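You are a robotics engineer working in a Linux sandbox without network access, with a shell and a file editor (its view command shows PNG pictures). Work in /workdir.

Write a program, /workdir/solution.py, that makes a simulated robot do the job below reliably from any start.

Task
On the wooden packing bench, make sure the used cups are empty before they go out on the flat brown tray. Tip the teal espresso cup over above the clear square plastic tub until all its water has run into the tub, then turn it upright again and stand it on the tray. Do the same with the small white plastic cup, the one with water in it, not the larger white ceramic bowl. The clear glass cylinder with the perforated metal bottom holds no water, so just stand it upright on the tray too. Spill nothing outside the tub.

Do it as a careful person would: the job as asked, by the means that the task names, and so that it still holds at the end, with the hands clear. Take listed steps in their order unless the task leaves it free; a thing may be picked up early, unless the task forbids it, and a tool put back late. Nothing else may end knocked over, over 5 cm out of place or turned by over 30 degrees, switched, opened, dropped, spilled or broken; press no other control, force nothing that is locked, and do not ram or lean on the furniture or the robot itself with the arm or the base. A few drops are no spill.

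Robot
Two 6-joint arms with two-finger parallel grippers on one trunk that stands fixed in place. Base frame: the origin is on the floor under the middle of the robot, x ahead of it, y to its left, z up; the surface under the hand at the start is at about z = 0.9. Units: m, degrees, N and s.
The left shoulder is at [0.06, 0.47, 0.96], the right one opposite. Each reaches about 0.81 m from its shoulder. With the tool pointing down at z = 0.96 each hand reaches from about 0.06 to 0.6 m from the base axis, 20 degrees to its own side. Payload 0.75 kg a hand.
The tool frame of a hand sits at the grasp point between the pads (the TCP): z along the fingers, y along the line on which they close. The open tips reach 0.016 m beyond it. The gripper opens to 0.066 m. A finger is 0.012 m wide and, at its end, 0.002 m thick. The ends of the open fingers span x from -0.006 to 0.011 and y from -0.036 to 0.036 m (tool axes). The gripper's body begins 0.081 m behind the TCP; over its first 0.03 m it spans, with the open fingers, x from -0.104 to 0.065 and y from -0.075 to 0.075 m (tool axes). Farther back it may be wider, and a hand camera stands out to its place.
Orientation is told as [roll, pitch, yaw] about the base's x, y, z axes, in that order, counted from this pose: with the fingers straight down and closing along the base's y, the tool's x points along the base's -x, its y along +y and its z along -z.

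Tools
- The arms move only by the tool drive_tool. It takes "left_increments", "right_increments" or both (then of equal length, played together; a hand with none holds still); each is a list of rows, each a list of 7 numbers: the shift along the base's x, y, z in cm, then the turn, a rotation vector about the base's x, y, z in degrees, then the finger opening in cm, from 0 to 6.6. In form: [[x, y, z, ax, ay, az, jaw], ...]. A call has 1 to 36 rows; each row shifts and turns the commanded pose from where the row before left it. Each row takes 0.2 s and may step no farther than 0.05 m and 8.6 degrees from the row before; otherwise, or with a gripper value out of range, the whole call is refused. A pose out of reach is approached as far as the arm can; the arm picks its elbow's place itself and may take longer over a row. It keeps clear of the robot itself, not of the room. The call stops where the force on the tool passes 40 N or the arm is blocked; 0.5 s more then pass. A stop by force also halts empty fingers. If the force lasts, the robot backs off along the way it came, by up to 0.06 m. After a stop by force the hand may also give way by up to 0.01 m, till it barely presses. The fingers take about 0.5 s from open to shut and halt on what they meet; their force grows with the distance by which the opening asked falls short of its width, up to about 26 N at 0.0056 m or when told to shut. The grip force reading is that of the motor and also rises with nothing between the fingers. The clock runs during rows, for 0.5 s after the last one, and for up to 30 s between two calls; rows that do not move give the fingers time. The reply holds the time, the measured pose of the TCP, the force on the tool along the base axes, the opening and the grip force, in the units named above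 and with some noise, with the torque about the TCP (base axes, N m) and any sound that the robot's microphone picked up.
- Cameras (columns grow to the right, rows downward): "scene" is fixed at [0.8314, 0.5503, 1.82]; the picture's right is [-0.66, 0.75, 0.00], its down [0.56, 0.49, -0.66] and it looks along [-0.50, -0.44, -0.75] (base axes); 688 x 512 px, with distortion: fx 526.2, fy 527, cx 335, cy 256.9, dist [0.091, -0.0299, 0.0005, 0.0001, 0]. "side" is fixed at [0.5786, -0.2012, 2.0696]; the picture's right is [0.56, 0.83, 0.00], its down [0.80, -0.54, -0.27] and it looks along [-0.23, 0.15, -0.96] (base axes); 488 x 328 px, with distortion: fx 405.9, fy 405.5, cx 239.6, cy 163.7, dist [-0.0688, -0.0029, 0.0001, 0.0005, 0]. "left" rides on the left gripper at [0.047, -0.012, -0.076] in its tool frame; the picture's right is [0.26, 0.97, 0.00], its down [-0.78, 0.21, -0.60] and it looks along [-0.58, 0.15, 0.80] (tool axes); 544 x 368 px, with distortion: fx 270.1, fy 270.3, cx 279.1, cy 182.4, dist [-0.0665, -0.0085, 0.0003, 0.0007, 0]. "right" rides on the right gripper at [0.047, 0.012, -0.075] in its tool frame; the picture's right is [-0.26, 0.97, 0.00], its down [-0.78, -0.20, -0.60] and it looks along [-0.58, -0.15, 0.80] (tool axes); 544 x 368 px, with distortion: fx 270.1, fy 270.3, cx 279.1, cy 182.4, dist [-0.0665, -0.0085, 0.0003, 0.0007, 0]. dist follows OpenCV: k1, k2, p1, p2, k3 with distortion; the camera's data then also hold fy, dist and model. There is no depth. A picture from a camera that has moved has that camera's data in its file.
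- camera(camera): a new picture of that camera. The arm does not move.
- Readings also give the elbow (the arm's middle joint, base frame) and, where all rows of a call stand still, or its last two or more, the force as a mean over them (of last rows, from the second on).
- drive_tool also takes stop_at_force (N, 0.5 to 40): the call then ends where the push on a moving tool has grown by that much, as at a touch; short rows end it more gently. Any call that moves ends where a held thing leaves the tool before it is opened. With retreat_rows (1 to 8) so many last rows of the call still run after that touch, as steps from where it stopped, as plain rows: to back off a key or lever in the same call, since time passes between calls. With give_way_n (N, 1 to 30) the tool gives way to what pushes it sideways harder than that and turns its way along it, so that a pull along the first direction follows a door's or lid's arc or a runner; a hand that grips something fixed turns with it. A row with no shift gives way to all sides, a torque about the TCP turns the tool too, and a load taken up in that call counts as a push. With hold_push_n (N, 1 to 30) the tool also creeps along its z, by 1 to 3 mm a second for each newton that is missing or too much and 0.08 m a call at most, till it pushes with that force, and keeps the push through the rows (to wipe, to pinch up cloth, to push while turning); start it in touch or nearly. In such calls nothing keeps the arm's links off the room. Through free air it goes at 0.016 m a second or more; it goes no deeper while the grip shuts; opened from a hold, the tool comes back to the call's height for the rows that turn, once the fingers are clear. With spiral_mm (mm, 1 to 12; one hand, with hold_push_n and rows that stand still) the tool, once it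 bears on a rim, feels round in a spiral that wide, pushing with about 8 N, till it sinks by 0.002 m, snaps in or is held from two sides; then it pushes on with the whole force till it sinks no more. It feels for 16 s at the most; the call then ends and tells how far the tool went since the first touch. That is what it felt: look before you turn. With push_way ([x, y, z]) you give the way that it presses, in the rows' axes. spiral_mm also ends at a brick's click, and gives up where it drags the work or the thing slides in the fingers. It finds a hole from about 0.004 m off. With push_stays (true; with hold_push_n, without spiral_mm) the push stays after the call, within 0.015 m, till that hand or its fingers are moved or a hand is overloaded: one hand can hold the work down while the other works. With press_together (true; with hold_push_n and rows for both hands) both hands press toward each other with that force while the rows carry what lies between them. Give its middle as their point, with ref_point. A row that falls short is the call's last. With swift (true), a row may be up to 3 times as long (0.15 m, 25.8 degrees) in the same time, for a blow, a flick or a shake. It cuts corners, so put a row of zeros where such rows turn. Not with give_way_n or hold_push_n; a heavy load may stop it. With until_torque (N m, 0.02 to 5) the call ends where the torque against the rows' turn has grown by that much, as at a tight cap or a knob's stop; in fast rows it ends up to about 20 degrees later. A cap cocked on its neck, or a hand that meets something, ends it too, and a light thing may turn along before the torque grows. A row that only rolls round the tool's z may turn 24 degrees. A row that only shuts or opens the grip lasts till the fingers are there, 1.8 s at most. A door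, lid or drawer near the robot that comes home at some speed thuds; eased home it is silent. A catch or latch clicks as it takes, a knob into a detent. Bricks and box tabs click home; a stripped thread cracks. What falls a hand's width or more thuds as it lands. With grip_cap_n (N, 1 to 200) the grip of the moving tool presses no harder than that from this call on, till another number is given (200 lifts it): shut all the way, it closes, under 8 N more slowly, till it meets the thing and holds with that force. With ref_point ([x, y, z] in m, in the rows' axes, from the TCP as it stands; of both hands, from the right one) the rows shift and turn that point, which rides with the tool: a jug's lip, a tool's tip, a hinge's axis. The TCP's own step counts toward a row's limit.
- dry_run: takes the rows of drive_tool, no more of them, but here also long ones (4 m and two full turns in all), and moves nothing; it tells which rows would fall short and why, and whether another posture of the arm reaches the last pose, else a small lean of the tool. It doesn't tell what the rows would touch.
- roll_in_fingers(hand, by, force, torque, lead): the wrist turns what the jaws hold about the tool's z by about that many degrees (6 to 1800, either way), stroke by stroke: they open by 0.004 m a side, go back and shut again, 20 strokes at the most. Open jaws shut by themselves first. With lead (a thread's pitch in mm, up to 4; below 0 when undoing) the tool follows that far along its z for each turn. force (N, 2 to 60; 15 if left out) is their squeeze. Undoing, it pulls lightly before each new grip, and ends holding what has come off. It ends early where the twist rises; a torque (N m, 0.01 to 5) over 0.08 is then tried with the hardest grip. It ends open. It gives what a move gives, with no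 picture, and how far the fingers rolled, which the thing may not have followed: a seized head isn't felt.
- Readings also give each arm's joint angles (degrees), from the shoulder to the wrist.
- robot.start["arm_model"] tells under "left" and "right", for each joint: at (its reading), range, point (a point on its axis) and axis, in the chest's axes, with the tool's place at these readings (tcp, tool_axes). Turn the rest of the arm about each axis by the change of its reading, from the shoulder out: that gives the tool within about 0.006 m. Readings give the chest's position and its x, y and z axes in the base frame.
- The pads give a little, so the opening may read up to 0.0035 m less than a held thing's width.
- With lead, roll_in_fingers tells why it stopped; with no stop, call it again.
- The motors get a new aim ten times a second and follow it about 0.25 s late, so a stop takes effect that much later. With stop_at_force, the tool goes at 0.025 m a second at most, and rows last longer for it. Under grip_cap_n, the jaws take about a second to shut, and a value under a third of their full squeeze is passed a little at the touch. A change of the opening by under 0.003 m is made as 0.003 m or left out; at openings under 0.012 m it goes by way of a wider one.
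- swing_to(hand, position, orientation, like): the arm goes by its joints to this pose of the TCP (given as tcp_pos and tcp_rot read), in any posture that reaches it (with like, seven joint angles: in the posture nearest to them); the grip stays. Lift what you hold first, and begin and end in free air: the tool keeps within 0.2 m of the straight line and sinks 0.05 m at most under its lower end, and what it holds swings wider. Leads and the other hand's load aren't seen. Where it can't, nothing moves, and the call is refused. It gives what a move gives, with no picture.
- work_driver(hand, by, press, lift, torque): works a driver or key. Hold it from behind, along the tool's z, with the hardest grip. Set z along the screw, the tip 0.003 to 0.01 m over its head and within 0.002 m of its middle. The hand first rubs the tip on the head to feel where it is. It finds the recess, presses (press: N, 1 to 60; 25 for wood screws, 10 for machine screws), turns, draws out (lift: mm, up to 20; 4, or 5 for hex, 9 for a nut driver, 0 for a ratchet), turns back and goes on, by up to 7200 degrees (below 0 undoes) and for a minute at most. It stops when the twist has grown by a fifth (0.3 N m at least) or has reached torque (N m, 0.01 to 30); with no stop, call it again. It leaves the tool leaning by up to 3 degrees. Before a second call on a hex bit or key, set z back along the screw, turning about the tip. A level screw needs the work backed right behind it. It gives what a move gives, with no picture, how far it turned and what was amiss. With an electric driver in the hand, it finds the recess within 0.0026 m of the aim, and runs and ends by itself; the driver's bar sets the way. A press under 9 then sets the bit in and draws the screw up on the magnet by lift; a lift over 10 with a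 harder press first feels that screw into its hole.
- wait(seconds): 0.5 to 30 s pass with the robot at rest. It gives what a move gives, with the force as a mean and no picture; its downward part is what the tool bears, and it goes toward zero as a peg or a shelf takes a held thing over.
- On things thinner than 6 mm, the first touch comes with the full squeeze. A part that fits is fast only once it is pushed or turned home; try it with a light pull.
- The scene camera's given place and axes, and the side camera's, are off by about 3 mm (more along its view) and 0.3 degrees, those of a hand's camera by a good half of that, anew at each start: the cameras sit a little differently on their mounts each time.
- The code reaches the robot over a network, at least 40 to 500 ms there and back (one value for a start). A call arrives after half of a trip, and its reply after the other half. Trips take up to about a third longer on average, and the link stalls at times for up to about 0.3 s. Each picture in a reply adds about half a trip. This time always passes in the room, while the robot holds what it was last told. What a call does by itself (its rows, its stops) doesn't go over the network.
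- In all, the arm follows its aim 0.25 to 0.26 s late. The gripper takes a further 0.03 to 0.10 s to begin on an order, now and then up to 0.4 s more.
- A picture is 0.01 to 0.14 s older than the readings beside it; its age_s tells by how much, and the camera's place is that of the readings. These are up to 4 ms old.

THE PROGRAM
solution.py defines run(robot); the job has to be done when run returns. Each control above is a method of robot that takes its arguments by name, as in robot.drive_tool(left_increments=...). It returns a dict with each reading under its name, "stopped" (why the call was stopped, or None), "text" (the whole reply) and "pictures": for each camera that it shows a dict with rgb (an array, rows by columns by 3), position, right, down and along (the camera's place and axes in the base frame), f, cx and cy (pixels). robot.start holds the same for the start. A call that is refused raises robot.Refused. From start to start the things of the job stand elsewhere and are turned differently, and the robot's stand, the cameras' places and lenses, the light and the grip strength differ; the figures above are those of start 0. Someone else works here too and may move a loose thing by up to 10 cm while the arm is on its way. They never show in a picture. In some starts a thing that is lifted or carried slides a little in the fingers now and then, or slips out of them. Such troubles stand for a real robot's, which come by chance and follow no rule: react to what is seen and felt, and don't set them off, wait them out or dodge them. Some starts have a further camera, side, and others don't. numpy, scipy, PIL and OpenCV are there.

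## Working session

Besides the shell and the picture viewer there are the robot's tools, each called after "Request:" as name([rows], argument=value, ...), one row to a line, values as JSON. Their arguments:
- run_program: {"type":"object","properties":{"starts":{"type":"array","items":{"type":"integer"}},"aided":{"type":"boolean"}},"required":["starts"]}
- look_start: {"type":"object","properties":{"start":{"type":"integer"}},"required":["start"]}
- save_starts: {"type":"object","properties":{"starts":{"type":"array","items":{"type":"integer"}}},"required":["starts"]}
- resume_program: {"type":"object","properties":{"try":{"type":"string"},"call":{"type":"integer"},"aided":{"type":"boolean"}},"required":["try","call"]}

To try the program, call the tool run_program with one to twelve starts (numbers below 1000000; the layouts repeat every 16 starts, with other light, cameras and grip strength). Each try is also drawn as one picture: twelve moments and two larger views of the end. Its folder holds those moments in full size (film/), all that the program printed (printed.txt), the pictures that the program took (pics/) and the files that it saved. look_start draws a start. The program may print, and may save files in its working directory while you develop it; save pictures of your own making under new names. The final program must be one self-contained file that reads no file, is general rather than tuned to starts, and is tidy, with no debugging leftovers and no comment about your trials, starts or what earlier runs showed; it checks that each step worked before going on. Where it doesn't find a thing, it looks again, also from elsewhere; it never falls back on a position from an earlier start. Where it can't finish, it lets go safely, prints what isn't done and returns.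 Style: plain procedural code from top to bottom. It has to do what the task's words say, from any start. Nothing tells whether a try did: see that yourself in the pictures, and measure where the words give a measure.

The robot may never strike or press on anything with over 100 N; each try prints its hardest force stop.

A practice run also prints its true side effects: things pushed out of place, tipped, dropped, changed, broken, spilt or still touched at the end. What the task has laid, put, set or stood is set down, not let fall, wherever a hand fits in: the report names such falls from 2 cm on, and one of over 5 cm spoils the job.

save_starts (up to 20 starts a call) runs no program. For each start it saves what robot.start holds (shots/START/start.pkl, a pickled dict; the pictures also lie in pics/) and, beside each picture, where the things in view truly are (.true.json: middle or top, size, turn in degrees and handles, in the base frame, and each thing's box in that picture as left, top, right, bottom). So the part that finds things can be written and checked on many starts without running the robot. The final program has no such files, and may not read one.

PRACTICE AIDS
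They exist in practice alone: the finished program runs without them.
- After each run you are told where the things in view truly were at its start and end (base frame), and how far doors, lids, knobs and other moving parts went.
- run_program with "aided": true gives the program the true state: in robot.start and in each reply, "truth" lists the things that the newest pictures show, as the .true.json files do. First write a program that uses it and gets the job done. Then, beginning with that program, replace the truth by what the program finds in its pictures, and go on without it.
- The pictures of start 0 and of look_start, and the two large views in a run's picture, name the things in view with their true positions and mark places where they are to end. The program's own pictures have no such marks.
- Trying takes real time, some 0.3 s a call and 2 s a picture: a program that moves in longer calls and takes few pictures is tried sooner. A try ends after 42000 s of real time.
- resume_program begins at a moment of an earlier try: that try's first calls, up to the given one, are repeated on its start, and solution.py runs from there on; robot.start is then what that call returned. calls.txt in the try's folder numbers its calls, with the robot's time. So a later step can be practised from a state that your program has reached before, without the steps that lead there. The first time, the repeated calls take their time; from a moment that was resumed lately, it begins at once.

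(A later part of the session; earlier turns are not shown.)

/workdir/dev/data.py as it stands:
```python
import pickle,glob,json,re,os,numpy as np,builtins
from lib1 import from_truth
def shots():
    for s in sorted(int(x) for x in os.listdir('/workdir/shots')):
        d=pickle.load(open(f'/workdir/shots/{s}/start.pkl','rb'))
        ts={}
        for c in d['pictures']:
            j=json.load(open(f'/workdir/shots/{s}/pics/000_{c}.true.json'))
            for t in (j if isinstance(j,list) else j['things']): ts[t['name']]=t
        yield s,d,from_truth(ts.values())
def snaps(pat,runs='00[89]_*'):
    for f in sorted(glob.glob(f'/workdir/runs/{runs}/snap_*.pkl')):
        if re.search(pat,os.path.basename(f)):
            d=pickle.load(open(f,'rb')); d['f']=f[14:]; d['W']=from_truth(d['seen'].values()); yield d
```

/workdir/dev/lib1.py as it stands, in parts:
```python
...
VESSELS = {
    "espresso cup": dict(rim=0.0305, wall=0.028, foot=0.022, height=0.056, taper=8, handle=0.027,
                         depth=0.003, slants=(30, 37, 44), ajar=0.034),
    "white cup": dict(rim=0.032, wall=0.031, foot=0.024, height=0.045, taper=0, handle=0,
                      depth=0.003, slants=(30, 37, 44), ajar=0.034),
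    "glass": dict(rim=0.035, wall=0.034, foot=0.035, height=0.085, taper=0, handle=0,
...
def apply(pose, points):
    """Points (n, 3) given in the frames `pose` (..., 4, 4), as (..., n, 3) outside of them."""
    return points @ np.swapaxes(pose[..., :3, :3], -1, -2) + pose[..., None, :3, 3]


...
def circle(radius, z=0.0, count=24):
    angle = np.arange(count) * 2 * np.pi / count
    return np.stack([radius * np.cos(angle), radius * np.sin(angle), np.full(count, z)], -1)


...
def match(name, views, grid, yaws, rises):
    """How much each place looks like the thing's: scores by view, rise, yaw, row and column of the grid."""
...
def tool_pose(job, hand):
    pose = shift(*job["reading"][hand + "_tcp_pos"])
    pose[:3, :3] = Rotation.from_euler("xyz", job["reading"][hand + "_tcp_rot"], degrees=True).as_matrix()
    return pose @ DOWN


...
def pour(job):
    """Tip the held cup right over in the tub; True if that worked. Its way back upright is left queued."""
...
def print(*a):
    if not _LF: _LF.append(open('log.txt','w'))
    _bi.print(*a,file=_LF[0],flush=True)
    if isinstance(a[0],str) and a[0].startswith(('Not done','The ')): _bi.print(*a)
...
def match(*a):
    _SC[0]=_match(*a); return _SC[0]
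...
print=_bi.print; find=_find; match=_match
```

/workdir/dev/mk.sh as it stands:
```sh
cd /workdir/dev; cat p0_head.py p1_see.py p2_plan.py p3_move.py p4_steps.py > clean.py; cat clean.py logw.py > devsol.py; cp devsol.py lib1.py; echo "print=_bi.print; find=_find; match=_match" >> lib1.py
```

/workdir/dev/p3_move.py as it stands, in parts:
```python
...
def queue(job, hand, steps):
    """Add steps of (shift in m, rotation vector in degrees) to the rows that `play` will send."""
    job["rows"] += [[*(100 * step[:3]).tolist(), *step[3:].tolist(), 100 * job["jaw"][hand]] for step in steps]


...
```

```bash
cd /workdir/dev && cp clean.py ../solution.py && python3 mock.py fuzz $(seq 0 47) 2>&1 | tail -70; cp devsol.py ../solution.py
```

```text
Traceback (most recent call last):
  File "/workdir/dev/mock.py", line 59, in <module>
    m=M(n); t=time.time(); G={}; exec(open('/workdir/solution.py').read(),G); G['_find' if '_find' in G else 'find']=m.find; G['run'](m)
                                                                                                                             ~~~~~~~~^^^
  File "<string>", line 786, in run
  File "<string>", line 605, in search
  File "<string>", line 545, in travel
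  File "<string>", line 510, in play
  File "/workdir/dev/mock.py", line 23, in drive_tool
    assert np.linalg.norm(row[:3])<=5 and np.linalg.norm(row[3:6])<=8.6 and 0<=row[6]<=6.6,row
           ^^^^^^^^^^^^^^^^^^^^^^^^^^^^^^^^^^^^^^^^^^^^^^^^^^^^^^^^^^^^^^^^^^^^^^^^^^^^^^^
AssertionError: [0.0, 0.0, 0.0, 0.0, 0.0, 0.0, 6.6000000000000005]
```

```bash
cd /workdir/dev && sed -i 's|100 \* job\["jaw"\]\[hand\]\] for step|round(100 * job["jaw"][hand], 2)] for step|' p3_move.py && sh mk.sh && cp clean.py ../solution.py && python3 mock.py fuzz $(seq 0 55) 2>&1 | tail -90; cp devsol.py ../solution.py; wc clean.py
```

```text
0 robot s 96 calls 25 cpu 1.0 [('espresso cup', 22), ('white cup', 57)]  []
1 robot s 103 calls 26 cpu 0.6 [('espresso cup', 27), ('white cup', 66)]  []
2 robot s 108 calls 27 cpu 0.8 [('espresso cup', 23), ('white cup', 64)]  []
3 robot s 79 calls 19 cpu 0.6 [('espresso cup', 14), ('white cup', 44)]  []
4 robot s 92 calls 22 cpu 0.8 [('espresso cup', 23), ('white cup', 56)]  []
5 robot s 92 calls 22 cpu 0.6 [('espresso cup', 26), ('white cup', 55)]  []
6 robot s 98 calls 25 cpu 0.6 [('espresso cup', 20), ('white cup', 49)]  []
7 robot s 87 calls 21 cpu 0.7 [('espresso cup', 24), ('white cup', 52)]  []
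8 robot s 80 calls 20 cpu 0.6 [('espresso cup', 17), ('white cup', 45)]  []
9 robot s 99 calls 25 cpu 0.7 [('espresso cup', 12), ('white cup', 41)]  []
10 robot s 137 calls 38 cpu 1.0 [('espresso cup', 41), ('white cup', 71)]  []
11 robot s 95 calls 23 cpu 0.8 [('espresso cup', 30), ('white cup', 60)]  []
12 robot s 84 calls 20 cpu 0.6 [('espresso cup', 19), ('white cup', 48)]  []
13 robot s 126 calls 35 cpu 1.1 [('espresso cup', 55), ('white cup', 89)]  []
14 robot s 99 calls 26 cpu 0.7 [('espresso cup', 26), ('white cup', 54)]  []
15 robot s 114 calls 30 cpu 1.0 [('espresso cup', 19), ('white cup', 79)]  []
16 robot s 100 calls 25 cpu 0.8 [('espresso cup', 25), ('white cup', 53)]  []
17 robot s 120 calls 32 cpu 1.1 [('espresso cup', 45), ('white cup', 77)]  []
18 robot s 105 calls 28 cpu 0.8 [('espresso cup', 14), ('white cup', 58)]  []
19 robot s 139 calls 37 cpu 1.1 [('espresso cup', 33), ('white cup', 103)]  []
20 robot s 87 calls 21 cpu 0.6 [('espresso cup', 19), ('white cup', 52)]  []
21 robot s 104 calls 28 cpu 0.7 [('espresso cup', 37), ('white cup', 65)]  []
22 robot s 102 calls 28 cpu 0.6 [('espresso cup', 24), ('white cup', 50)]  []
23 robot s 108 calls 29 cpu 1.0 [('espresso cup', 22), ('white cup', 62)]  []
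24 robot s 90 calls 23 cpu 0.5 [('espresso cup', 25), ('white cup', 52)]  []
25 robot s 84 calls 21 cpu 0.6 [('espresso cup', 12), ('white cup', 46)]  []
26 robot s 127 calls 33 cpu 0.9 [('espresso cup', 27), ('white cup', 55)]  []
27 robot s 93 calls 23 cpu 0.8 [('espresso cup', 15), ('white cup', 57)]  []
28 robot s 122 calls 32 cpu 0.8 [('espresso cup', 50), ('white cup', 77)]  []
29 robot s 85 calls 21 cpu 0.5 [('espresso cup', 17), ('white cup', 47)]  []
30 robot s 77 calls 18 cpu 0.5 [('espresso cup', 14), ('white cup', 42)]  []
31 robot s 78 calls 19 cpu 0.6 [('espresso cup', 12), ('white cup', 41)]  []
32 robot s 98 calls 23 cpu 0.7 [('espresso cup', 23), ('white cup', 52)]  []
33 robot s 85 calls 21 cpu 0.6 [('espresso cup', 21), ('white cup', 48)]  []
34 robot s 94 calls 23 cpu 0.7 [('espresso cup', 15), ('white cup', 46)]  []
35 robot s 106 calls 28 cpu 1.1 [('espresso cup', 31), ('white cup', 70)]  []
36 robot s 90 calls 23 cpu 0.7 [('espresso cup', 22), ('white cup', 50)]  []
37 robot s 82 calls 19 cpu 0.5 [('espresso cup', 16), ('white cup', 47)]  []
38 robot s 107 calls 28 cpu 0.7 [('espresso cup', 20), ('white cup', 60)]  []
39 robot s 111 calls 30 cpu 1.5 [('espresso cup', 33), ('white cup', 70)]  []
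40 robot s 168 calls 50 cpu 1.4 [('espresso cup', 23), ('white cup', 107)]  []
41 robot s 87 calls 23 cpu 0.7 [('espresso cup', 18), ('white cup', 46)]  []
42 robot s 109 calls 30 cpu 0.8 [('espresso cup', 29), ('white cup', 72)]  []
43 robot s 114 calls 30 cpu 1.1 [('espresso cup', 22), ('white cup', 61)]  []
44 robot s 110 calls 28 cpu 1.0 [('espresso cup', 36), ('white cup', 74)]  []
45 robot s 95 calls 24 cpu 0.6 [('espresso cup', 24), ('white cup', 53)]  []
46 robot s 107 calls 28 cpu 0.7 [('espresso cup', 29), ('white cup', 62)]  []
47 robot s 76 calls 19 cpu 0.6 [('espresso cup', 12), ('white cup', 41)]  []
48 robot s 81 calls 19 cpu 0.7 [('espresso cup', 16), ('white cup', 45)]  []
49 robot s 88 calls 22 cpu 0.6 [('espresso cup', 23), ('white cup', 50)]  []
50 robot s 112 calls 28 cpu 0.8 [('espresso cup', 25), ('white cup', 53)]  []
51 robot s 92 calls 23 cpu 0.6 [('espresso cup', 26), ('white cup', 55)]  []
52 robot s 104 calls 27 cpu 0.6 [('espresso cup', 12), ('white cup', 41)]  []
53 robot s 87 calls 21 cpu 0.5 [('espresso cup', 16), ('white cup', 44)]  []
54 robot s 101 calls 26 cpu 0.6 [('espresso cup', 26), ('white cup', 53)]  []
55 robot s 108 calls 27 cpu 1.0 [('espresso cup', 13), ('white cup', 57)]  []
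  806  4973 39208 clean.py
```

Request:
run_program(starts=[96,97,98,99,100,101,102,103,104,105,106,107], aided=true)

```text
start 96: the program ran to its end; ended at 74 s after 40 calls; force stops 0; side effects: none; picture: runs/014_start96/film.png
truly, at the start (base frame, m): espresso cup middle [0.282, -0.254, 0.928], turned 96.0 degrees; food tub middle [0.463, -0.11, 0.947], turned 90.0 degrees; serving tray middle [0.38, 0.17, 0.908], turned 90.0 degrees; powder measure middle [0.402, -0.35, 0.923], turned -29.0 degrees; grounds cylinder middle [0.41, 0.53, 0.942], turned 100.0 degrees; passed stamp middle [0.55, -0.375, 0.935], turned -90.0 degrees; bench brush middle [0.55, 0.52, 0.907], turned -82.0 degrees; probe thermometer middle [0.549, 0.293, 0.909], turned -100.0 degrees; decaf stamp middle [0.55, -0.3, 0.935], turned -90.0 degrees; cupping bowl middle [0.58, 0.71, 0.931], turned -90.0 degrees; ink pad middle [0.67, -0.42, 0.908], turned -90.0 degrees
truly, at the end (base frame, m): espresso cup middle [0.397, 0.091, 0.932], turned 74.0 degrees; food tub middle [0.463, -0.11, 0.947], turned 90.0 degrees; serving tray middle [0.38, 0.17, 0.908], turned 90.0 degrees; powder measure middle [0.288, 0.068, 0.927], turned 31.0 degrees; grounds cylinder middle [0.332, 0.257, 0.946], turned 68.0 degrees; bench brush middle [0.55, 0.52, 0.907], turned -82.0 degrees; passed stamp middle [0.55, -0.375, 0.935], turned -90.0 degrees; probe thermometer middle [0.549, 0.293, 0.909], turned -100.0 degrees; decaf stamp middle [0.55, -0.3, 0.935], turned -90.0 degrees; cupping bowl middle [0.58, 0.71, 0.931], turned -90.0 degrees; ink pad middle [0.67, -0.42, 0.908], turned -90.0 degrees
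truly, parts that move: kitchen scale tare button slides from 0 (shut) to 2 (open) mm: -0 at the start, -0 to -0 on the way, -0 at the end

start 97: the program ran to its end; ended at 71 s after 44 calls; force stops 0; side effects: none; picture: runs/014_start97/film.png
truly, at the start (base frame, m): espresso cup middle [0.513, -0.496, 0.928], turned -80.0 degrees; food tub middle [0.546, -0.265, 0.947], turned 90.0 degrees; serving tray middle [0.48, 0.02, 0.908], turned 90.0 degrees; powder measure middle [0.518, -0.396, 0.923], turned 5.0 degrees; grounds cylinder middle [0.46, 0.374, 0.942], turned 91.0 degrees; decaf stamp middle [0.65, -0.45, 0.935], turned -90.0 degrees; passed stamp middle [0.65, -0.525, 0.935], turned -90.0 degrees; bench brush middle [0.65, 0.37, 0.907], turned -82.0 degrees
truly, at the end (base frame, m): espresso cup middle [0.532, -0.093, 0.932], turned -63.0 degrees; food tub middle [0.546, -0.265, 0.947], turned 90.0 degrees; serving tray middle [0.48, 0.02, 0.908], turned 90.0 degrees; powder measure middle [0.429, -0.085, 0.927], turned 13.0 degrees; grounds cylinder middle [0.43, 0.11, 0.946], turned 48.0 degrees; decaf stamp middle [0.65, -0.45, 0.935], turned -90.0 degrees; passed stamp middle [0.65, -0.525, 0.935], turned -90.0 degrees; bench brush middle [0.65, 0.37, 0.907], turned -82.0 degrees; cupping bowl middle [0.68, 0.56, 0.931], turned -90.0 degrees
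truly, parts that move: kitchen scale tare button slides from 0 (shut) to 2 (open) mm: -0 at the start, -0 to -0 on the way, -0 at the end

start 98: the program ran to its end; ended at 70 s after 32 calls; force stops 0; side effects: none; picture: runs/014_start98/film.png
truly, at the start (base frame, m): espresso cup middle [0.391, -0.442, 0.928], turned -6.0 degrees; food tub middle [0.449, -0.272, 0.947], turned -67.0 degrees; serving tray middle [0.43, 0.02, 0.908], turned 90.0 degrees; powder measure middle [0.5, -0.427, 0.923], turned -168.0 degrees; grounds cylinder middle [0.511, 0.283, 0.942], turned 1.0 degrees; decaf stamp middle [0.6, -0.45, 0.935], turned -90.0 degrees; passed stamp middle [0.6, -0.525, 0.935], turned -90.0 degrees; bench brush middle [0.6, 0.37, 0.907], turned -82.0 degrees; cupping bowl middle [0.63, 0.56, 0.931], turned -90.0 degrees; cupping bowl middle [0.63, 0.665, 0.931], turned -90.0 degrees
truly, at the end (base frame, m): espresso cup middle [0.478, -0.085, 0.932], turned -52.0 degrees; food tub middle [0.449, -0.272, 0.947], turned -67.0 degrees; serving tray middle [0.433, 0.022, 0.908], turned 90.0 degrees; powder measure middle [0.363, -0.061, 0.927], turned -162.0 degrees; grounds cylinder middle [0.391, 0.137, 0.946], turned -46.0 degrees; decaf stamp middle [0.6, -0.45, 0.935], turned -90.0 degrees; passed stamp middle [0.6, -0.525, 0.935], turned -90.0 degrees; bench brush middle [0.6, 0.37, 0.907], turned -82.0 degrees; cupping bowl middle [0.63, 0.56, 0.931], turned -90.0 degrees
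truly, parts that move: kitchen scale tare button slides from 0 (shut) to 2 (open) mm: -0 at the start, -0 to -0 on the way, -0 at the end; grinder crank turns from 0 (shut) to 360 (open) degrees: -0 at the start, -0 to -0 on the way, -0 at the end

start 99: the program ran to its end; ended at 68 s after 32 calls; force stops 0; side effects: none; picture: runs/014_start99/film.png
truly, at the start (base frame, m): espresso cup middle [0.439, -0.403, 0.928], turned 72.0 degrees; food tub middle [0.49, -0.2, 0.947], turned 90.0 degrees; serving tray middle [0.48, 0.07, 0.908], turned 90.0 degrees; powder measure middle [0.577, -0.453, 0.923], turned 19.0 degrees; grounds cylinder middle [0.419, 0.402, 0.942], turned 69.0 degrees; passed stamp middle [0.65, -0.475, 0.935], turned -90.0 degrees; decaf stamp middle [0.65, -0.4, 0.935], turned -90.0 degrees; bench brush middle [0.65, 0.42, 0.907], turned -82.0 degrees
truly, at the end (base frame, m): espresso cup middle [0.438, 0.064, 0.932], turned 105.0 degrees; food tub middle [0.49, -0.2, 0.947], turned 90.0 degrees; serving tray middle [0.481, 0.071, 0.908], turned 90.0 degrees; powder measure middle [0.412, -0.033, 0.927], turned 75.0 degrees; grounds cylinder middle [0.457, 0.172, 0.946], turned 38.0 degrees; passed stamp middle [0.65, -0.475, 0.935], turned -90.0 degrees; decaf stamp middle [0.65, -0.4, 0.935], turned -90.0 degrees; bench brush middle [0.65, 0.42, 0.907], turned -82.0 degrees
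truly, parts that move: print key slides from 0 (shut) to 3 (open) mm: -0 at the start, -0 to -0 on the way, -0 at the end; kitchen scale tare button slides from 0 (shut) to 2 (open) mm: -0 at the start, -0 to -0 on the way, -0 at the end

start 100: the program ran to its end; ended at 76 s after 40 calls; force stops 0; side effects: none; picture: runs/014_start100/film.png
truly, at the start (base frame, m): espresso cup middle [0.395, -0.461, 0.928], turned 162.0 degrees; food tub middle [0.55, -0.274, 0.947], turned 4.0 degrees; serving tray middle [0.48, 0.02, 0.908], turned 90.0 degrees; powder measure middle [0.575, -0.488, 0.923], turned 25.0 degrees; grounds cylinder middle [0.496, 0.275, 0.942], turned 43.0 degrees; decaf stamp middle [0.65, -0.45, 0.935], turned -90.0 degrees; passed stamp middle [0.65, -0.525, 0.935], turned -90.0 degrees; bench brush middle [0.65, 0.37, 0.907], turned -82.0 degrees
truly, at the end (base frame, m): espresso cup middle [0.416, 0.042, 0.932], turned 172.0 degrees; food tub middle [0.537, -0.268, 0.947], turned 12.0 degrees; serving tray middle [0.48, 0.02, 0.908], turned 90.0 degrees; powder measure middle [0.419, -0.081, 0.927], turned 73.0 degrees; grounds cylinder middle [0.437, 0.141, 0.946], turned 28.0 degrees; decaf stamp middle [0.65, -0.45, 0.935], turned -90.0 degrees; passed stamp middle [0.65, -0.525, 0.935], turned -90.0 degrees; bench brush middle [0.65, 0.37, 0.907], turned -82.0 degrees; cupping bowl middle [0.68, 0.56, 0.931], turned -90.0 degrees
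truly, parts that move: kitchen scale tare button slides from 0 (shut) to 2 (open) mm: -0 at the start, -0 to -0 on the way, -0 at the end; print key slides from 0 (shut) to 3 (open) mm: -0 at the start, -0 to -0 on the way, -0 at the end

start 101: the program ran to its end; ended at 75 s after 40 calls; force stops 0; side effects: none; picture: runs/014_start101/film.png
truly, at the start (base frame, m): espresso cup middle [0.361, -0.454, 0.928], turned 34.0 degrees; food tub middle [0.489, -0.282, 0.947], turned -4.0 degrees; serving tray middle [0.43, 0.02, 0.908], turned 90.0 degrees; powder measure middle [0.518, -0.495, 0.923], turned 158.0 degrees; grounds cylinder middle [0.386, 0.358, 0.942], turned -4.0 degrees; decaf stamp middle [0.6, -0.45, 0.935], turned -90.0 degrees; passed stamp middle [0.6, -0.525, 0.935], turned -90.0 degrees; bench brush middle [0.6, 0.37, 0.907], turned -82.0 degrees; cupping bowl middle [0.63, 0.56, 0.931], turned -90.0 degrees; cupping bowl middle [0.63, 0.665, 0.931], turned -90.0 degrees
truly, at the end (base frame, m): espresso cup middle [0.367, 0.023, 0.932], turned 158.0 degrees; food tub middle [0.489, -0.282, 0.947], turned -4.0 degrees; serving tray middle [0.431, 0.021, 0.908], turned 90.0 degrees; powder measure middle [0.357, -0.09, 0.927], turned -154.0 degrees; grounds cylinder middle [0.38, 0.12, 0.946], turned -22.0 degrees; decaf stamp middle [0.6, -0.45, 0.935], turned -90.0 degrees; passed stamp middle [0.6, -0.525, 0.935], turned -90.0 degrees; bench brush middle [0.6, 0.37, 0.907], turned -82.0 degrees; cupping bowl middle [0.63, 0.56, 0.931], turned -90.0 degrees; cupping bowl middle [0.63, 0.665, 0.931], turned -90.0 degrees
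truly, parts that move: kitchen scale tare button slides from 0 (shut) to 2 (open) mm: -0 at the start, -0 to -0 on the way, -0 at the end

start 102: the program ran to its end; ended at 70 s after 32 calls; force stops 0; side effects: none; picture: runs/014_start102/film.png
truly, at the start (base frame, m): espresso cup middle [0.32, -0.52, 0.928], turned -57.0 degrees; food tub middle [0.417, -0.261, 0.947], turned 176.0 degrees; serving tray middle [0.38, 0.02, 0.908], turned 90.0 degrees; powder measure middle [0.428, -0.481, 0.923], turned 53.0 degrees; grounds cylinder middle [0.307, 0.405, 0.942], turned -126.0 degrees; decaf stamp middle [0.55, -0.45, 0.935], turned -90.0 degrees; passed stamp middle [0.55, -0.525, 0.935], turned -90.0 degrees; bench brush middle [0.55, 0.37, 0.907], turned -82.0 degrees; cupping bowl middle [0.58, 0.56, 0.931], turned -90.0 degrees; cupping bowl middle [0.58, 0.665, 0.931], turned -90.0 degrees; index card middle [0.58, -0.29, 0.901], turned -87.0 degrees; ink pad middle [0.67, -0.57, 0.908], turned -90.0 degrees
truly, at the end (base frame, m): espresso cup middle [0.419, -0.101, 0.932], turned -60.0 degrees; food tub middle [0.417, -0.261, 0.947], turned 176.0 degrees; serving tray middle [0.38, 0.02, 0.908], turned 90.0 degrees; powder measure middle [0.307, -0.084, 0.927], turned 122.0 degrees; grounds cylinder middle [0.334, 0.107, 0.946], turned -160.0 degrees; decaf stamp middle [0.55, -0.45, 0.935], turned -90.0 degrees; passed stamp middle [0.55, -0.525, 0.935], turned -90.0 degrees; bench brush middle [0.55, 0.37, 0.907], turned -82.0 degrees; cupping bowl middle [0.58, 0.56, 0.931], turned -90.0 degrees; cupping bowl middle [0.58, 0.665, 0.931], turned -90.0 degrees; index card middle [0.58, -0.29, 0.901], turned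 -87.0 degrees; ink pad middle [0.67, -0.57, 0.908], turned -90.0 degrees; probe thermometer middle [0.549, 0.143, 0.909], turned -100.0 degrees

start 103: the program ran to its end; ended at 76 s after 40 calls; force stops 0; side effects: none; picture: runs/014_start103/film.png
truly, at the start (base frame, m): espresso cup middle [0.343, -0.276, 0.928], turned -20.0 degrees; food tub middle [0.439, -0.067, 0.947], turned 88.0 degrees; serving tray middle [0.43, 0.22, 0.908], turned 90.0 degrees; powder measure middle [0.487, -0.229, 0.923], turned 68.0 degrees; grounds cylinder middle [0.409, 0.46, 0.942], turned -154.0 degrees; bench brush middle [0.6, 0.57, 0.907], turned -82.0 degrees; probe thermometer middle [0.599, 0.343, 0.909], turned -100.0 degrees; passed stamp middle [0.6, -0.325, 0.935], turned -90.0 degrees; decaf stamp middle [0.6, -0.25, 0.935], turned -90.0 degrees
truly, at the end (base frame, m): espresso cup middle [0.443, 0.118, 0.932], turned -22.0 degrees; food tub middle [0.439, -0.067, 0.947], turned 88.0 degrees; serving tray middle [0.43, 0.22, 0.908], turned 90.0 degrees; powder measure middle [0.334, 0.128, 0.927], turned 106.0 degrees; grounds cylinder middle [0.382, 0.311, 0.946], turned -171.0 degrees; bench brush middle [0.6, 0.57, 0.907], turned -82.0 degrees; probe thermometer middle [0.599, 0.343, 0.909], turned -100.0 degrees; passed stamp middle [0.6, -0.325, 0.935], turned -90.0 degrees; decaf stamp middle [0.6, -0.25, 0.935], turned -90.0 degrees
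truly, parts that move: kitchen scale tare button slides from 0 (shut) to 2 (open) mm: -0 at the start, -0 to -0 on the way, -0 at the end

start 104: the program ran to its end; ended at 72 s after 40 calls; force stops 0; side effects: none; picture: runs/014_start104/film.png
truly, at the start (base frame, m): espresso cup middle [0.381, -0.454, 0.928], turned -84.0 degrees; food tub middle [0.39, -0.2, 0.947], turned 90.0 degrees; serving tray middle [0.38, 0.07, 0.908], turned 90.0 degrees; powder measure middle [0.325, -0.339, 0.923], turned 66.0 degrees; grounds cylinder middle [0.337, 0.452, 0.942], turned -76.0 degrees; passed stamp middle [0.55, -0.475, 0.935], turned -90.0 degrees; decaf stamp middle [0.55, -0.4, 0.935], turned -90.0 degrees; bench brush middle [0.55, 0.42, 0.907], turned -82.0 degrees; cupping bowl middle [0.58, 0.61, 0.931], turned -90.0 degrees; probe thermometer middle [0.549, 0.193, 0.909], turned -100.0 degrees; ink pad middle [0.67, -0.52, 0.908], turned -90.0 degrees; cupping bowl middle [0.58, 0.715, 0.931], turned -90.0 degrees; index card middle [0.58, -0.24, 0.901], turned -87.0 degrees
truly, at the end (base frame, m): espresso cup middle [0.408, 0.014, 0.932], turned -119.0 degrees; food tub middle [0.39, -0.2, 0.947], turned 90.0 degrees; serving tray middle [0.38, 0.07, 0.908], turned 90.0 degrees; powder measure middle [0.292, -0.031, 0.927], turned 126.0 degrees; grounds cylinder middle [0.322, 0.159, 0.946], turned -124.0 degrees; passed stamp middle [0.55, -0.475, 0.935], turned -90.0 degrees; decaf stamp middle [0.55, -0.4, 0.935], turned -90.0 degrees; bench brush middle [0.55, 0.42, 0.907], turned -82.0 degrees; cupping bowl middle [0.58, 0.61, 0.931], turned -90.0 degrees; probe thermometer middle [0.549, 0.193, 0.909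], turned -100.0 degrees; ink pad middle [0.67, -0.52, 0.908], turned -90.0 degrees; index card middle [0.58, -0.24, 0.901], turned -87.0 degrees

start 105: the program ran to its end; ended at 71 s after 40 calls; force stops 0; side effects: none; picture: runs/014_start105/film.png
truly, at the start (base frame, m): espresso cup middle [0.389, -0.469, 0.928], turned -170.0 degrees; food tub middle [0.464, -0.274, 0.947], turned -14.0 degrees; serving tray middle [0.48, 0.07, 0.908], turned 90.0 degrees; powder measure middle [0.565, -0.452, 0.923], turned 71.0 degrees; grounds cylinder middle [0.507, 0.43, 0.942], turned 42.0 degrees; passed stamp middle [0.65, -0.475, 0.935], turned -90.0 degrees; decaf stamp middle [0.65, -0.4, 0.935], turned -90.0 degrees; bench brush middle [0.65, 0.42, 0.907], turned -82.0 degrees
truly, at the end (base frame, m): espresso cup middle [0.513, -0.046, 0.932], turned -97.0 degrees; food tub middle [0.464, -0.274, 0.947], turned -14.0 degrees; serving tray middle [0.48, 0.07, 0.908], turned 90.0 degrees; powder measure middle [0.401, -0.002, 0.927], turned 116.0 degrees; grounds cylinder middle [0.433, 0.162, 0.946], turned 30.0 degrees; passed stamp middle [0.65, -0.475, 0.935], turned -90.0 degrees; decaf stamp middle [0.65, -0.4, 0.935], turned -90.0 degrees; bench brush middle [0.65, 0.42, 0.907], turned -82.0 degrees

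start 106: the program ran to its end; ended at 74 s after 32 calls; force stops 0; side effects: none; picture: runs/014_start106/film.png
truly, at the start (base frame, m): espresso cup middle [0.346, -0.501, 0.928], turned -84.0 degrees; food tub middle [0.4, -0.289, 0.947], turned 164.0 degrees; serving tray middle [0.407, 0.003, 0.908], turned -88.0 degrees; powder measure middle [0.47, -0.53, 0.923], turned -53.0 degrees; grounds cylinder middle [0.472, 0.263, 0.942], turned -68.0 degrees; decaf stamp middle [0.6, -0.5, 0.935], turned -90.0 degrees; passed stamp middle [0.6, -0.575, 0.935], turned -90.0 degrees; cupping bowl middle [0.63, 0.51, 0.931], turned -90.0 degrees; bench brush middle [0.6, 0.32, 0.907], turned -82.0 degrees; cupping bowl middle [0.63, 0.615, 0.931], turned -90.0 degrees; index card middle [0.63, -0.34, 0.901], turned -87.0 degrees
truly, at the end (base frame, m): espresso cup middle [0.459, -0.058, 0.932], turned -129.0 degrees; food tub middle [0.4, -0.289, 0.947], turned 164.0 degrees; serving tray middle [0.407, 0.003, 0.908], turned -88.0 degrees; powder measure middle [0.347, -0.082, 0.927], turned 41.0 degrees; grounds cylinder middle [0.372, 0.113, 0.946], turned -83.0 degrees; decaf stamp middle [0.6, -0.5, 0.935], turned -90.0 degrees; passed stamp middle [0.6, -0.575, 0.935], turned -90.0 degrees; cupping bowl middle [0.63, 0.51, 0.931], turned -90.0 degrees; bench brush middle [0.6, 0.32, 0.907], turned -82.0 degrees; index card middle [0.63, -0.34, 0.901], turned -87.0 degrees

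start 107: the program ran to its end; ended at 84 s after 39 calls; force stops 0; side effects: none; picture: runs/014_start107/film.png
truly, at the start (base frame, m): espresso cup middle [0.312, -0.357, 0.928], turned 73.0 degrees; food tub middle [0.448, -0.104, 0.947], turned 98.0 degrees; serving tray middle [0.38, 0.17, 0.908], turned 90.0 degrees; powder measure middle [0.403, -0.252, 0.923], turned 69.0 degrees; grounds cylinder middle [0.32, 0.491, 0.942], turned -43.0 degrees; passed stamp middle [0.55, -0.375, 0.935], turned -90.0 degrees; bench brush middle [0.55, 0.52, 0.907], turned -82.0 degrees; probe thermometer middle [0.549, 0.293, 0.909], turned -100.0 degrees; decaf stamp middle [0.55, -0.3, 0.935], turned -90.0 degrees; cupping bowl middle [0.58, 0.71, 0.931], turned -90.0 degrees; ink pad middle [0.67, -0.42, 0.908], turned -90.0 degrees
truly, at the end (base frame, m): espresso cup middle [0.41, 0.072, 0.932], turned -141.0 degrees; food tub middle [0.448, -0.104, 0.947], turned 98.0 degrees; serving tray middle [0.381, 0.171, 0.908], turned 90.0 degrees; powder measure middle [0.296, 0.088, 0.927], turned 102.0 degrees; grounds cylinder middle [0.339, 0.257, 0.946], turned -73.0 degrees; bench brush middle [0.55, 0.52, 0.907], turned -82.0 degrees; passed stamp middle [0.55, -0.375, 0.935], turned -90.0 degrees; probe thermometer middle [0.549, 0.293, 0.909], turned -100.0 degrees; decaf stamp middle [0.55, -0.3, 0.935], turned -90.0 degrees; cupping bowl middle [0.58, 0.71, 0.931], turned -90.0 degrees; ink pad middle [0.67, -0.42, 0.908], turned -90.0 degrees
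```

```bash
cd /workdir; cat runs/014_start*/printed.txt; cut -c1-250 runs/014_start100/log.txt; grep -l "side hidden" runs/014*/log.txt; grep -H -E "None|stopped|reach" runs/014*/log.txt | cut -c1-330
```

```text
   find tray 2 0.21 top [2.19 2.36] (array([0.482, 0.02 , 0.9  ]), 0) ('err', array([ 2., -0.,  0.]), 0)
   find tub 2 0.21 top [2.14 2.12] (array([ 0.555, -0.273,  0.9  ]), 5) ('err', array([5., 1., 0.]), 1)
   find espresso cup 4 0.21 top [1.84 1.52 0.38 1.98] (array([ 0.4  , -0.466,  0.956]), 165) ('err', array([-8., -0.,  0.]), 3)
   find white cup 4 0.21 top [1.48 1.5  0.52 1.24] (array([ 0.58 , -0.484,  0.945]), 0) ('err', array([5., 4., 0.]), -25)
   find glass 4 0.21 top [1.74 2.23 0.52 0.73] (array([0.499, 0.275, 0.985]), 0) ('err', array([ 3., -0., -0.]), -43)
1 esp-closein rows7 t 3.7 right [0.3725, -0.5058, 1.0113] [9.0, -30.3, 3.0] lag [-3. -1.  3.] F [1.1, 0.7, 6.7] gap 0.034 [-18.6, -23.1, 0.0, 128.1, 24.6, 52.4, -35.4]  
   find espresso cup hand 0.035 top [1.56] (array([ 0.403, -0.456,  0.944]), 165) ('err', array([ -5.,  10., -12.]), 3)
   find tub 2 0.13 top [2.13 2.12] (array([ 0.555, -0.273,  0.9  ]), 5) ('err', array([5., 1., 0.]), 1)
5 esp-closein rows10 t 7.8 right [0.4069, -0.4814, 0.9441] [9.1, -30.3, 3.0] lag [-2.  2.  3.] F [-2.6, 0.7, 7.0] gap 0.0076 [-10.9, -12.2, 0.0, 132.5, 28.1, 35.5, -36.1]  
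      truth espresso cup [0.39, -0.462, 0.929] 171.0 6 [0.896, 0.962]
6 esp-pour rows12 t 10.9 right [0.5447, -0.3019, 1.0783] [7.9, -29.7, -47.4] lag [-2. -0. -8.] F [-16.8, -10.6, -9.3] gap 0.006 [29.1, 19.7, 0.0, 65.0, -26.8, 80.4, 75.4]  
      truth espresso cup [0.559, -0.264, 1.06] 115.0 11 [1.023, 1.098]
   find tub 2 0.13 top [1.78 1.43] (array([ 0.555, -0.273,  0.9  ]), 5) ('err', array([5., 1., 0.]), 1)
9 esp-pour rows24 t 17.1 right [0.5218, -0.2862, 1.0334] [-32.3, 72.8, -142.1] lag [-0.  1. -8.] F [7.7, 1.3, 1.8] gap 0.006 [0.1, 15.9, 0.0, 103.8, 86.1, 66.9, 72.8]  
      truth espresso cup [0.561, -0.29, 1.037] -31.0 95 [0.981, 1.093]
10 esp-stand rows32 t 24.2 right [0.4333, -0.0088, 0.9711] [8.3, -29.1, 23.7] lag [-1. -5. -9.] F [-10.1, -14.7, -2.5] gap 0.0056 [53.1, 29.3, 0.0, 69.9, -8.0, 51.5, 30.5]  
      truth espresso cup [0.407, 0.03, 0.958] -179.0 19 [0.914, 1.002]
   find tray 2 0.13 top [2.1  2.21] (array([0.48, 0.02, 0.9 ]), 0) ('err', array([-0., -0.,  0.]), 0)
13 esp-stand-setdown-withdraw rows14 t 28.5 right [0.4191, -0.0211, 1.0046] [7.7, -27.9, 24.0] lag [  2.  -2. -25.] F [6.6, 8.9, -2.9] gap 0.0336 [53.5, 25.3, 0.0, 69.7, -7.6, 57.1, 30.1]  
      truth espresso cup [0.416, 0.042, 0.932] 172.0 0 [0.904, 0.96]
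   find espresso cup hand 0.035 top [1.8] (array([0.439, 0.027, 0.941]), 175) ('err', array([  9., -13., -19.]), 3)
15 whi-closein rows14 t 32.4 right [0.5437, -0.5102, 0.9939] [0.2, -29.3, 0.2] lag [-6.  5. -4.] F [-13.4, 2.0, -1.9] gap 0.0336 [-6.1, 7.7, 0.0, 98.0, 4.5, 45.3, -8.6]  
   find white cup hand 0.035 top [1.5] (array([ 0.575, -0.486,  0.927]), 0) ('err', array([ -0.,   2., -18.]), -25)
   find tub 2 0.13 top [2.18 2.18] (array([ 0.555, -0.273,  0.9  ]), 5) ('err', array([5., 1., 0.]), 1)
19 whi-closein rows10 t 36.5 right [0.5764, -0.5147, 0.9274] [0.2, -30.5, 0.2] lag [-1.  3.  3.] F [4.1, 1.8, 10.5] gap 0.0058 [-6.3, 17.4, 0.0, 98.1, 6.2, 34.4, -10.8]  
      truth white cup [0.572, -0.493, 0.923] 33.0 3 [0.898, 0.948]
20 whi-pour rows12 t 39.7 right [0.5752, -0.2953, 1.0621] [0.7, -29.4, 46.3] lag [-5. -3. -7.] F [-18.0, -4.7, -6.6] gap 0.0056 [12.8, 20.5, 0.0, 66.4, 17.5, 69.2, -36.5]  
      truth white cup [0.554, -0.278, 1.056] 79.0 1 [1.033, 1.079]
   find tub 2 0.13 top [1.84 1.65] (array([ 0.555, -0.274,  0.9  ]), 5) ('err', array([ 5., -0.,  0.]), 1)
23 whi-pour rows24 t 45.9 right [0.5462, -0.2371, 1.025] [-73.3, 56.4, 98.9] lag [  1.   2. -15.] F [11.9, 8.9, -1.5] gap 0.0056 [40.8, 16.0, 0.0, 109.8, -111.0, 49.5, -17.7]  
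      truth tub [0.54, -0.272, 0.951] 9.0 3 [0.899, 1.002]
      truth white cup [0.537, -0.259, 1.004] -22.0 104 [0.967, 1.041]
24 whi-stand rows30 t 52.6 right [0.4436, -0.1031, 0.963] [0.2, -30.2, 47.0] lag [-1. -1. -0.] F [2.1, 0.8, 6.1] gap 0.0056 [42.8, 17.2, 0.0, 90.9, 3.5, 41.9, -6.2]  
      truth tub [0.537, -0.268, 0.947] 12.0 0 [0.9, 0.995]
      truth white cup [0.418, -0.08, 0.958] 80.0 2 [0.934, 0.982]
   find tray 2 0.13 top [1.76 1.95] (array([0.48 , 0.019, 0.9  ]), 0) ('err', array([ 0., -1.,  0.]), 0)
27 whi-stand-setdown-withdraw rows14 t 56.9 right [0.4286, -0.1187, 0.9902] [0.1, -27.9, 47.2] lag [ -1.  -0. -23.] F [0.8, 1.9, -8.2] gap 0.0336 [42.8, 12.9, 0.0, 91.1, 2.9, 48.3, -5.9]  
      truth white cup [0.419, -0.081, 0.927] 73.0 0 [0.904, 0.949]
   find white cup hand 0.035 top [1.39] (array([ 0.428, -0.088,  0.927]), 47) ('err', array([  9.,  -7., -22.]), -26)
29 gla-gohome rows11 t 60.2 right [0.3019, -0.4696, 1.152] [0.0, 1.5, 0.4] lag [ 2.  1. -6.] F [0.7, 1.9, -8.2] gap 0.0336 [0.1, -18.6, 0.0, 91.5, 0.0, 108.7, -0.4]  
30 gla-closein rows8 t 62.5 left [0.4935, 0.312, 1.0369] [0.0, -9.3, -7.4] lag [-2.  3. -3.] F [-16.5, 7.0, -6.2] gap 0.042 [21.0, 13.9, 0.0, 76.6, -2.2, 80.5, 13.7]  
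   find glass hand 0.035 top [1.31] (array([0.501, 0.28 , 0.979]), 0) ('err', array([ 5.,  5., -6.]), -43)
32 gla-closein rows9 t 66.0 left [0.5066, 0.3114, 0.9712] [0.0, -10.3, -7.6] lag [-2. -1.  1.] F [-5.3, 0.9, 3.7] gap 0.0044 [20.5, 17.1, 0.0, 84.7, -2.5, 68.2, 13.6]  
      truth glass [0.499, 0.278, 0.945] 47.0 5 [0.899, 0.991]
33 gla-stand rows8 t 68.3 left [0.4534, 0.1741, 1.004] [0.4, -9.4, -25.8] lag [-3.  4. -5.] F [-12.8, 10.9, -4.1] gap 0.0044 [37.9, 20.6, 0.0, 73.0, -2.4, 77.3, 12.4]  
      truth glass [0.434, 0.145, 0.978] 28.0 4 [0.932, 1.023]
   find tray 2 0.13 top [2.11 1.88] (array([0.48, 0.02, 0.9 ]), 0) ('err', array([-0.,  0.,  0.]), 0)
36 gla-stand-setdown-withdraw rows14 t 72.7 left [0.4519, 0.1738, 1.043] [0.6, -7.9, -25.9] lag [  2.   0. -21.] F [-1.4, 0.9, -9.2] gap 0.0416 [38.0, 21.6, 0.0, 63.8, -2.2, 87.0, 12.1]  
      truth glass [0.437, 0.141, 0.946] 28.0 0 [0.904, 0.989]
   find glass hand 0.035 top [0.93] (array([0.444, 0.143, 0.985]), -18) ('err', array([ 7.,  2., -4.]), -46)
38 gohome rows10 t 75.7 left [0.306, 0.4692, 1.1529] [-0.1, 1.2, 0.1] lag [ 6. -1. -5.] F [7.9, -0.8, 2.0] gap 0.0416 [0.1, -18.0, 0.0, 90.7, 0.1, 108.6, 0.2]  
   find tray 2 0.13 top [2.19 2.27] (array([0.48, 0.02, 0.9 ]), 0) ('err', array([-0., -0.,  0.]), 0)
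   find espresso cup 2 0.03 top [2.   1.41] (array([0.431, 0.038, 0.956]), 175) ('err', array([ 1., -2., -4.]), 3)
   find white cup 2 0.03 top [1.16 1.35] (array([ 0.423, -0.083,  0.945]), 0) ('err', array([ 4., -2., -4.]), -73)
   find glass 2 0.03 top [1.43 1.91] (array([0.44 , 0.139, 0.985]), 0) ('err', array([ 3., -2., -4.]), -28)
runs/014_start102/log.txt
runs/014_start106/log.txt
runs/014_start107/log.txt
runs/014_start98/log.txt
runs/014_start99/log.txt
runs/014_start97/log.txt:   find glass hand 0.035 top [1.03] None 
```

View /workdir/runs/014_start100/film.png

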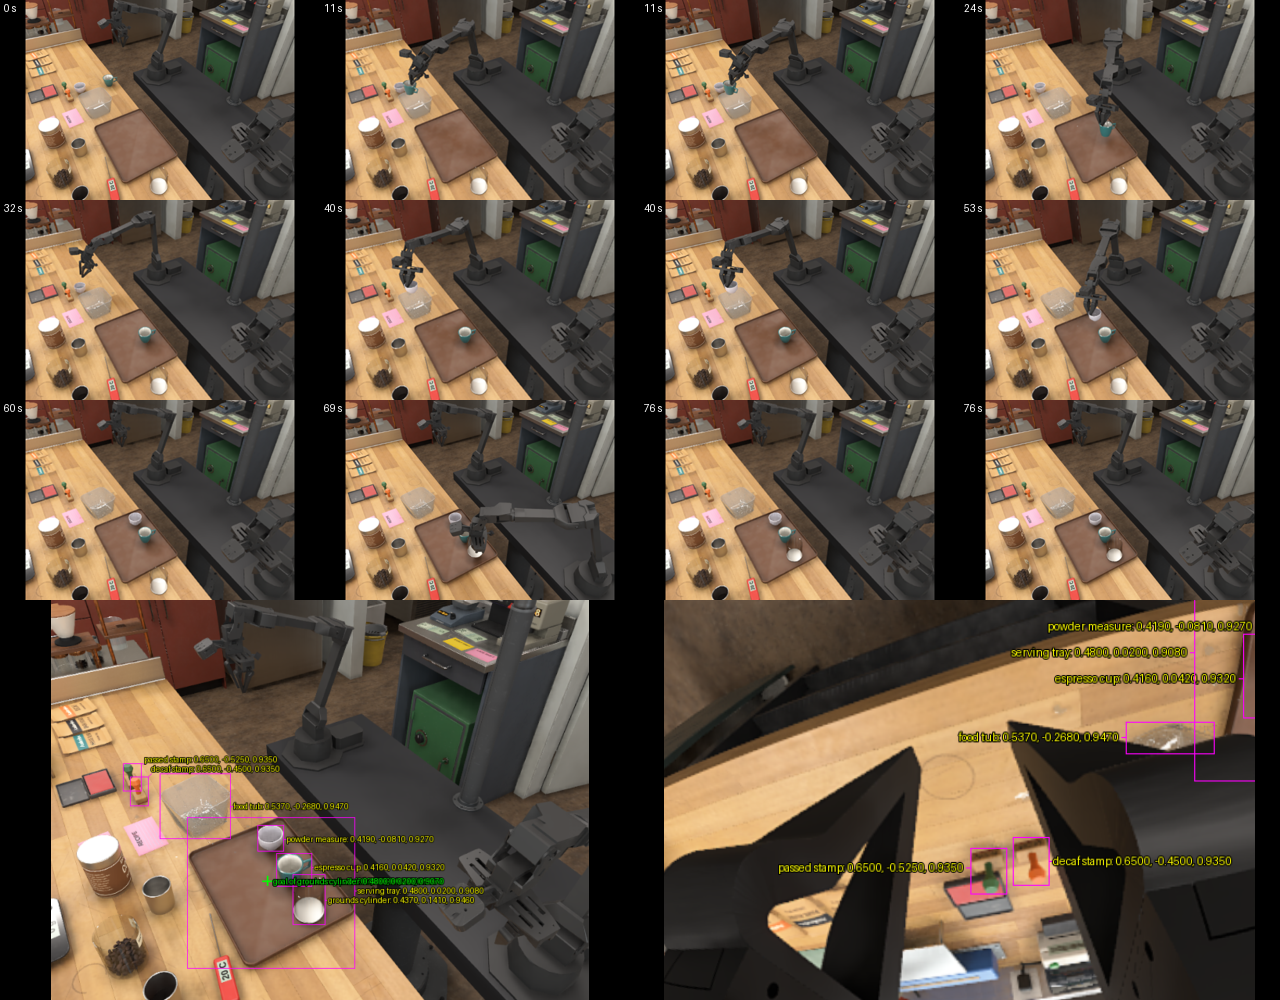

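```bash
cd /workdir/dev && cat > hz.py <<'E'
from data import *
from lib1 import *
import sys
rows=[]
for R in sorted(glob.glob(f'/workdir/runs/{sys.argv[1]}'),key=lambda r:int(r.split('start')[1])):
    M=pickle.load(open(R+'/moves.pkl','rb')); L=open(R+'/log.txt').read()
    for n,key in(('espresso cup','espresso cup'),('white cup','powder measure|scoop cup'),('glass','grounds cylinder')):
        h='left' if n=='glass' else 'right'
        ms=[m for m in M if m['tag'].startswith(n[:3]) and 'gohome' not in m['tag']]
        T=lambda m:[t for t in m['r']['truth'] if re.match(key,t['name'])]
        last={}
        pick=[m for m in ms if m['tag'].endswith('closein')][-1]; pour=[m for m in ms if m['tag'].endswith('pour')]; st=[m for m in ms if m['tag'].endswith('stand')][-1]
        g=[d['extra'] for d in snaps(n[:3]+'-stand',os.path.basename(R)) if d['extra']][0]
        rise=g['level'][2,3]*1e3
        def low(m): return apply(tool_pose({'reading':m['r']},h)@np.linalg.inv(g['hold']),np.vstack([circle(VESSELS[n]['rim']),circle(VESSELS[n]['foot'],-VESSELS[n]['height'])]))[:,2].min()
        def e(m): 
            t=T(m); return (round((t[0]['foot_top_z'][0]-low(m))*1e3),t[0]['tilt'],round(t[0]['foot_top_z'][0]*1e3)) if t else None
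        print(R.split('start')[1],n[:3],'lip',g['lip'],'rise %3.0f'%rise,'gap %.1f'%(pick['r'][h+'_finger_gap']*1e3),'pick',e(pick),'| hover',e(pour[-2]) if pour else '','| tipped',e(pour[-1]) if pour else '','| above',e(st),'| t',[m['r']['time_s'] for m in pour[-1:]])
E
python3 hz.py '014*' | sort -k2,2 -s
```

```text
96 esp lip 90 rise  -3 gap 5.0 pick (-2, 8, 897) | hover (-5, 6, 1030) | tipped (-20, 103, 991) | above (-7, 7, 919) | t [16.9]
97 esp lip 90 rise   3 gap 5.8 pick (-5, 0, 900) | hover (-8, 2, 1034) | tipped (-11, 107, 1012) | above (-7, 0, 930) | t [15.8]
98 esp lip 120 rise  -9 gap 7.0 pick (5, 3, 899) | hover (-8, 4, 1012) | tipped (-9, 110, 991) | above (-7, 3, 922) | t [18.1]
99 esp lip 90 rise   6 gap 3.7 pick (-10, 2, 899) | hover (-8, 3, 1036) | tipped (-18, 103, 1006) | above (-10, 1, 925) | t [14.9]
100 esp lip 90 rise -12 gap 7.6 pick (5, 6, 896) | hover (-1, 11, 1023) | tipped (-22, 95, 981) | above (-3, 19, 914) | t [17.1]
101 esp lip 120 rise   3 gap 3.6 pick (-8, 4, 898) | hover (-7, 4, 1024) | tipped (-19, 102, 994) | above (-6, 4, 927) | t [19.3]
102 esp lip 120 rise  -6 gap 5.9 pick (1, 1, 899) | hover (-8, 4, 1015) | tipped (-10, 110, 996) | above (-6, 3, 927) | t [16.8]
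103 esp lip 90 rise   9 gap 5.7 pick (-13, 4, 899) | hover (-16, 3, 1030) | tipped (-7, 103, 1005) | above (-14, 5, 921) | t [18.9]
104 esp lip 120 rise   3 gap 6.2 pick (-6, 4, 898) | hover (-7, 4, 1026) | tipped (-7, 107, 1007) | above (-6, 0, 928) | t [16.6]
105 esp lip 120 rise  -6 gap 7.0 pick (3, 2, 899) | hover (2, 0, 1025) | tipped (-24, 104, 967) | above (6, 3, 931) | t [15.7]
106 esp lip 120 rise   6 gap 3.6 pick (-11, 6, 898) | hover (-13, 5, 1025) | tipped (-8, 103, 1010) | above (-11, 3, 927) | t [16.8]
107 esp lip 90 rise   3 gap 5.6 pick (-5, 4, 897) | hover (-8, 1, 1033) | tipped (-8, 106, 1012) | above (-5, 4, 927) | t [20.7]
96 gla lip None rise  -6 gap 2.2 pick (1, 3, 899) | hover  | tipped  | above (2, 2, 933) | t []
97 gla lip None rise  -6 gap 2.4 pick (3, 2, 900) | hover  | tipped  | above (4, 2, 931) | t []
98 gla lip None rise   6 gap 4.1 pick (-6, 0, 900) | hover  | tipped  | above (-10, 4, 925) | t []
99 gla lip None rise  -6 gap 2.2 pick (3, 0, 900) | hover  | tipped  | above (-10, 1, 919) | t []
100 gla lip None rise  -6 gap 4.4 pick (4, 5, 899) | hover  | tipped  | above (5, 4, 932) | t []
101 gla lip None rise  -6 gap 4.3 pick (3, 2, 900) | hover  | tipped  | above (2, 3, 931) | t []
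102 gla lip None rise  -6 gap 2.3 pick (2, 4, 900) | hover  | tipped  | above (2, 3, 930) | t []
103 gla lip None rise  -6 gap 2.5 pick (4, 1, 900) | hover  | tipped  | above (4, 1, 936) | t []
104 gla lip None rise  -0 gap 4.0 pick (-2, 0, 900) | hover  | tipped  | above (-6, 2, 929) | t []
105 gla lip None rise  -6 gap 3.0 pick (3, 2, 900) | hover  | tipped  | above (3, 2, 929) | t []
106 gla lip None rise  -0 gap 2.1 pick (0, 2, 900) | hover  | tipped  | above (-1, 2, 931) | t []
107 gla lip None rise  -6 gap 2.8 pick (2, 4, 899) | hover  | tipped  | above (3, 4, 933) | t []
96 whi lip 120 rise  -3 gap 5.8 pick (0, 1, 899) | hover (-2, 2, 1034) | tipped (4, 107, 1012) | above (-2, 2, 936) | t [43.7]
97 whi lip 120 rise   0 gap 4.1 pick (-2, 4, 899) | hover (-4, 4, 1033) | tipped (-11, 104, 982) | above (-3, 2, 937) | t [40.4]
98 whi lip 120 rise  -9 gap 4.4 pick (6, 1, 899) | hover (-3, 4, 1028) | tipped (12, 111, 1014) | above (-1, 4, 930) | t [42.2]
99 whi lip 120 rise   0 gap 3.6 pick (0, 4, 899) | hover (0, 5, 1040) | tipped (-13, 103, 998) | above (-6, 7, 932) | t [40.4]
100 whi lip 120 rise -18 gap 5.8 pick (13, 3, 898) | hover (13, 1, 1033) | tipped (-12, 104, 967) | above (13, 2, 934) | t [45.9]
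101 whi lip 120 rise  -3 gap 4.7 pick (-1, 7, 897) | hover (-1, 3, 1037) | tipped (-4, 104, 1004) | above (0, 4, 937) | t [45.9]
102 whi lip 120 rise   0 gap 3.0 pick (-4, 1, 900) | hover (-11, 5, 1031) | tipped (4, 111, 1017) | above (-8, 7, 934) | t [41.3]
103 whi lip 120 rise  -3 gap 6.2 pick (2, 2, 899) | hover (2, 5, 1039) | tipped (-18, 102, 983) | above (-11, 14, 917) | t [46.1]
104 whi lip 120 rise  -6 gap 6.8 pick (3, 1, 900) | hover (1, 7, 1037) | tipped (-14, 97, 991) | above (-7, 10, 928) | t [42.2]
105 whi lip 120 rise -12 gap 7.6 pick (11, 3, 899) | hover (7, 6, 1037) | tipped (-14, 103, 985) | above (10, 6, 937) | t [42.4]
106 whi lip 120 rise  -6 gap 4.7 pick (2, 3, 898) | hover (5, 4, 1041) | tipped (-8, 103, 999) | above (-1, 3, 932) | t [42.3]
107 whi lip 120 rise  -6 gap 4.0 pick (3, 2, 899) | hover (6, 4, 1038) | tipped (-22, 103, 983) | above (3, 2, 930) | t [54.8]
```

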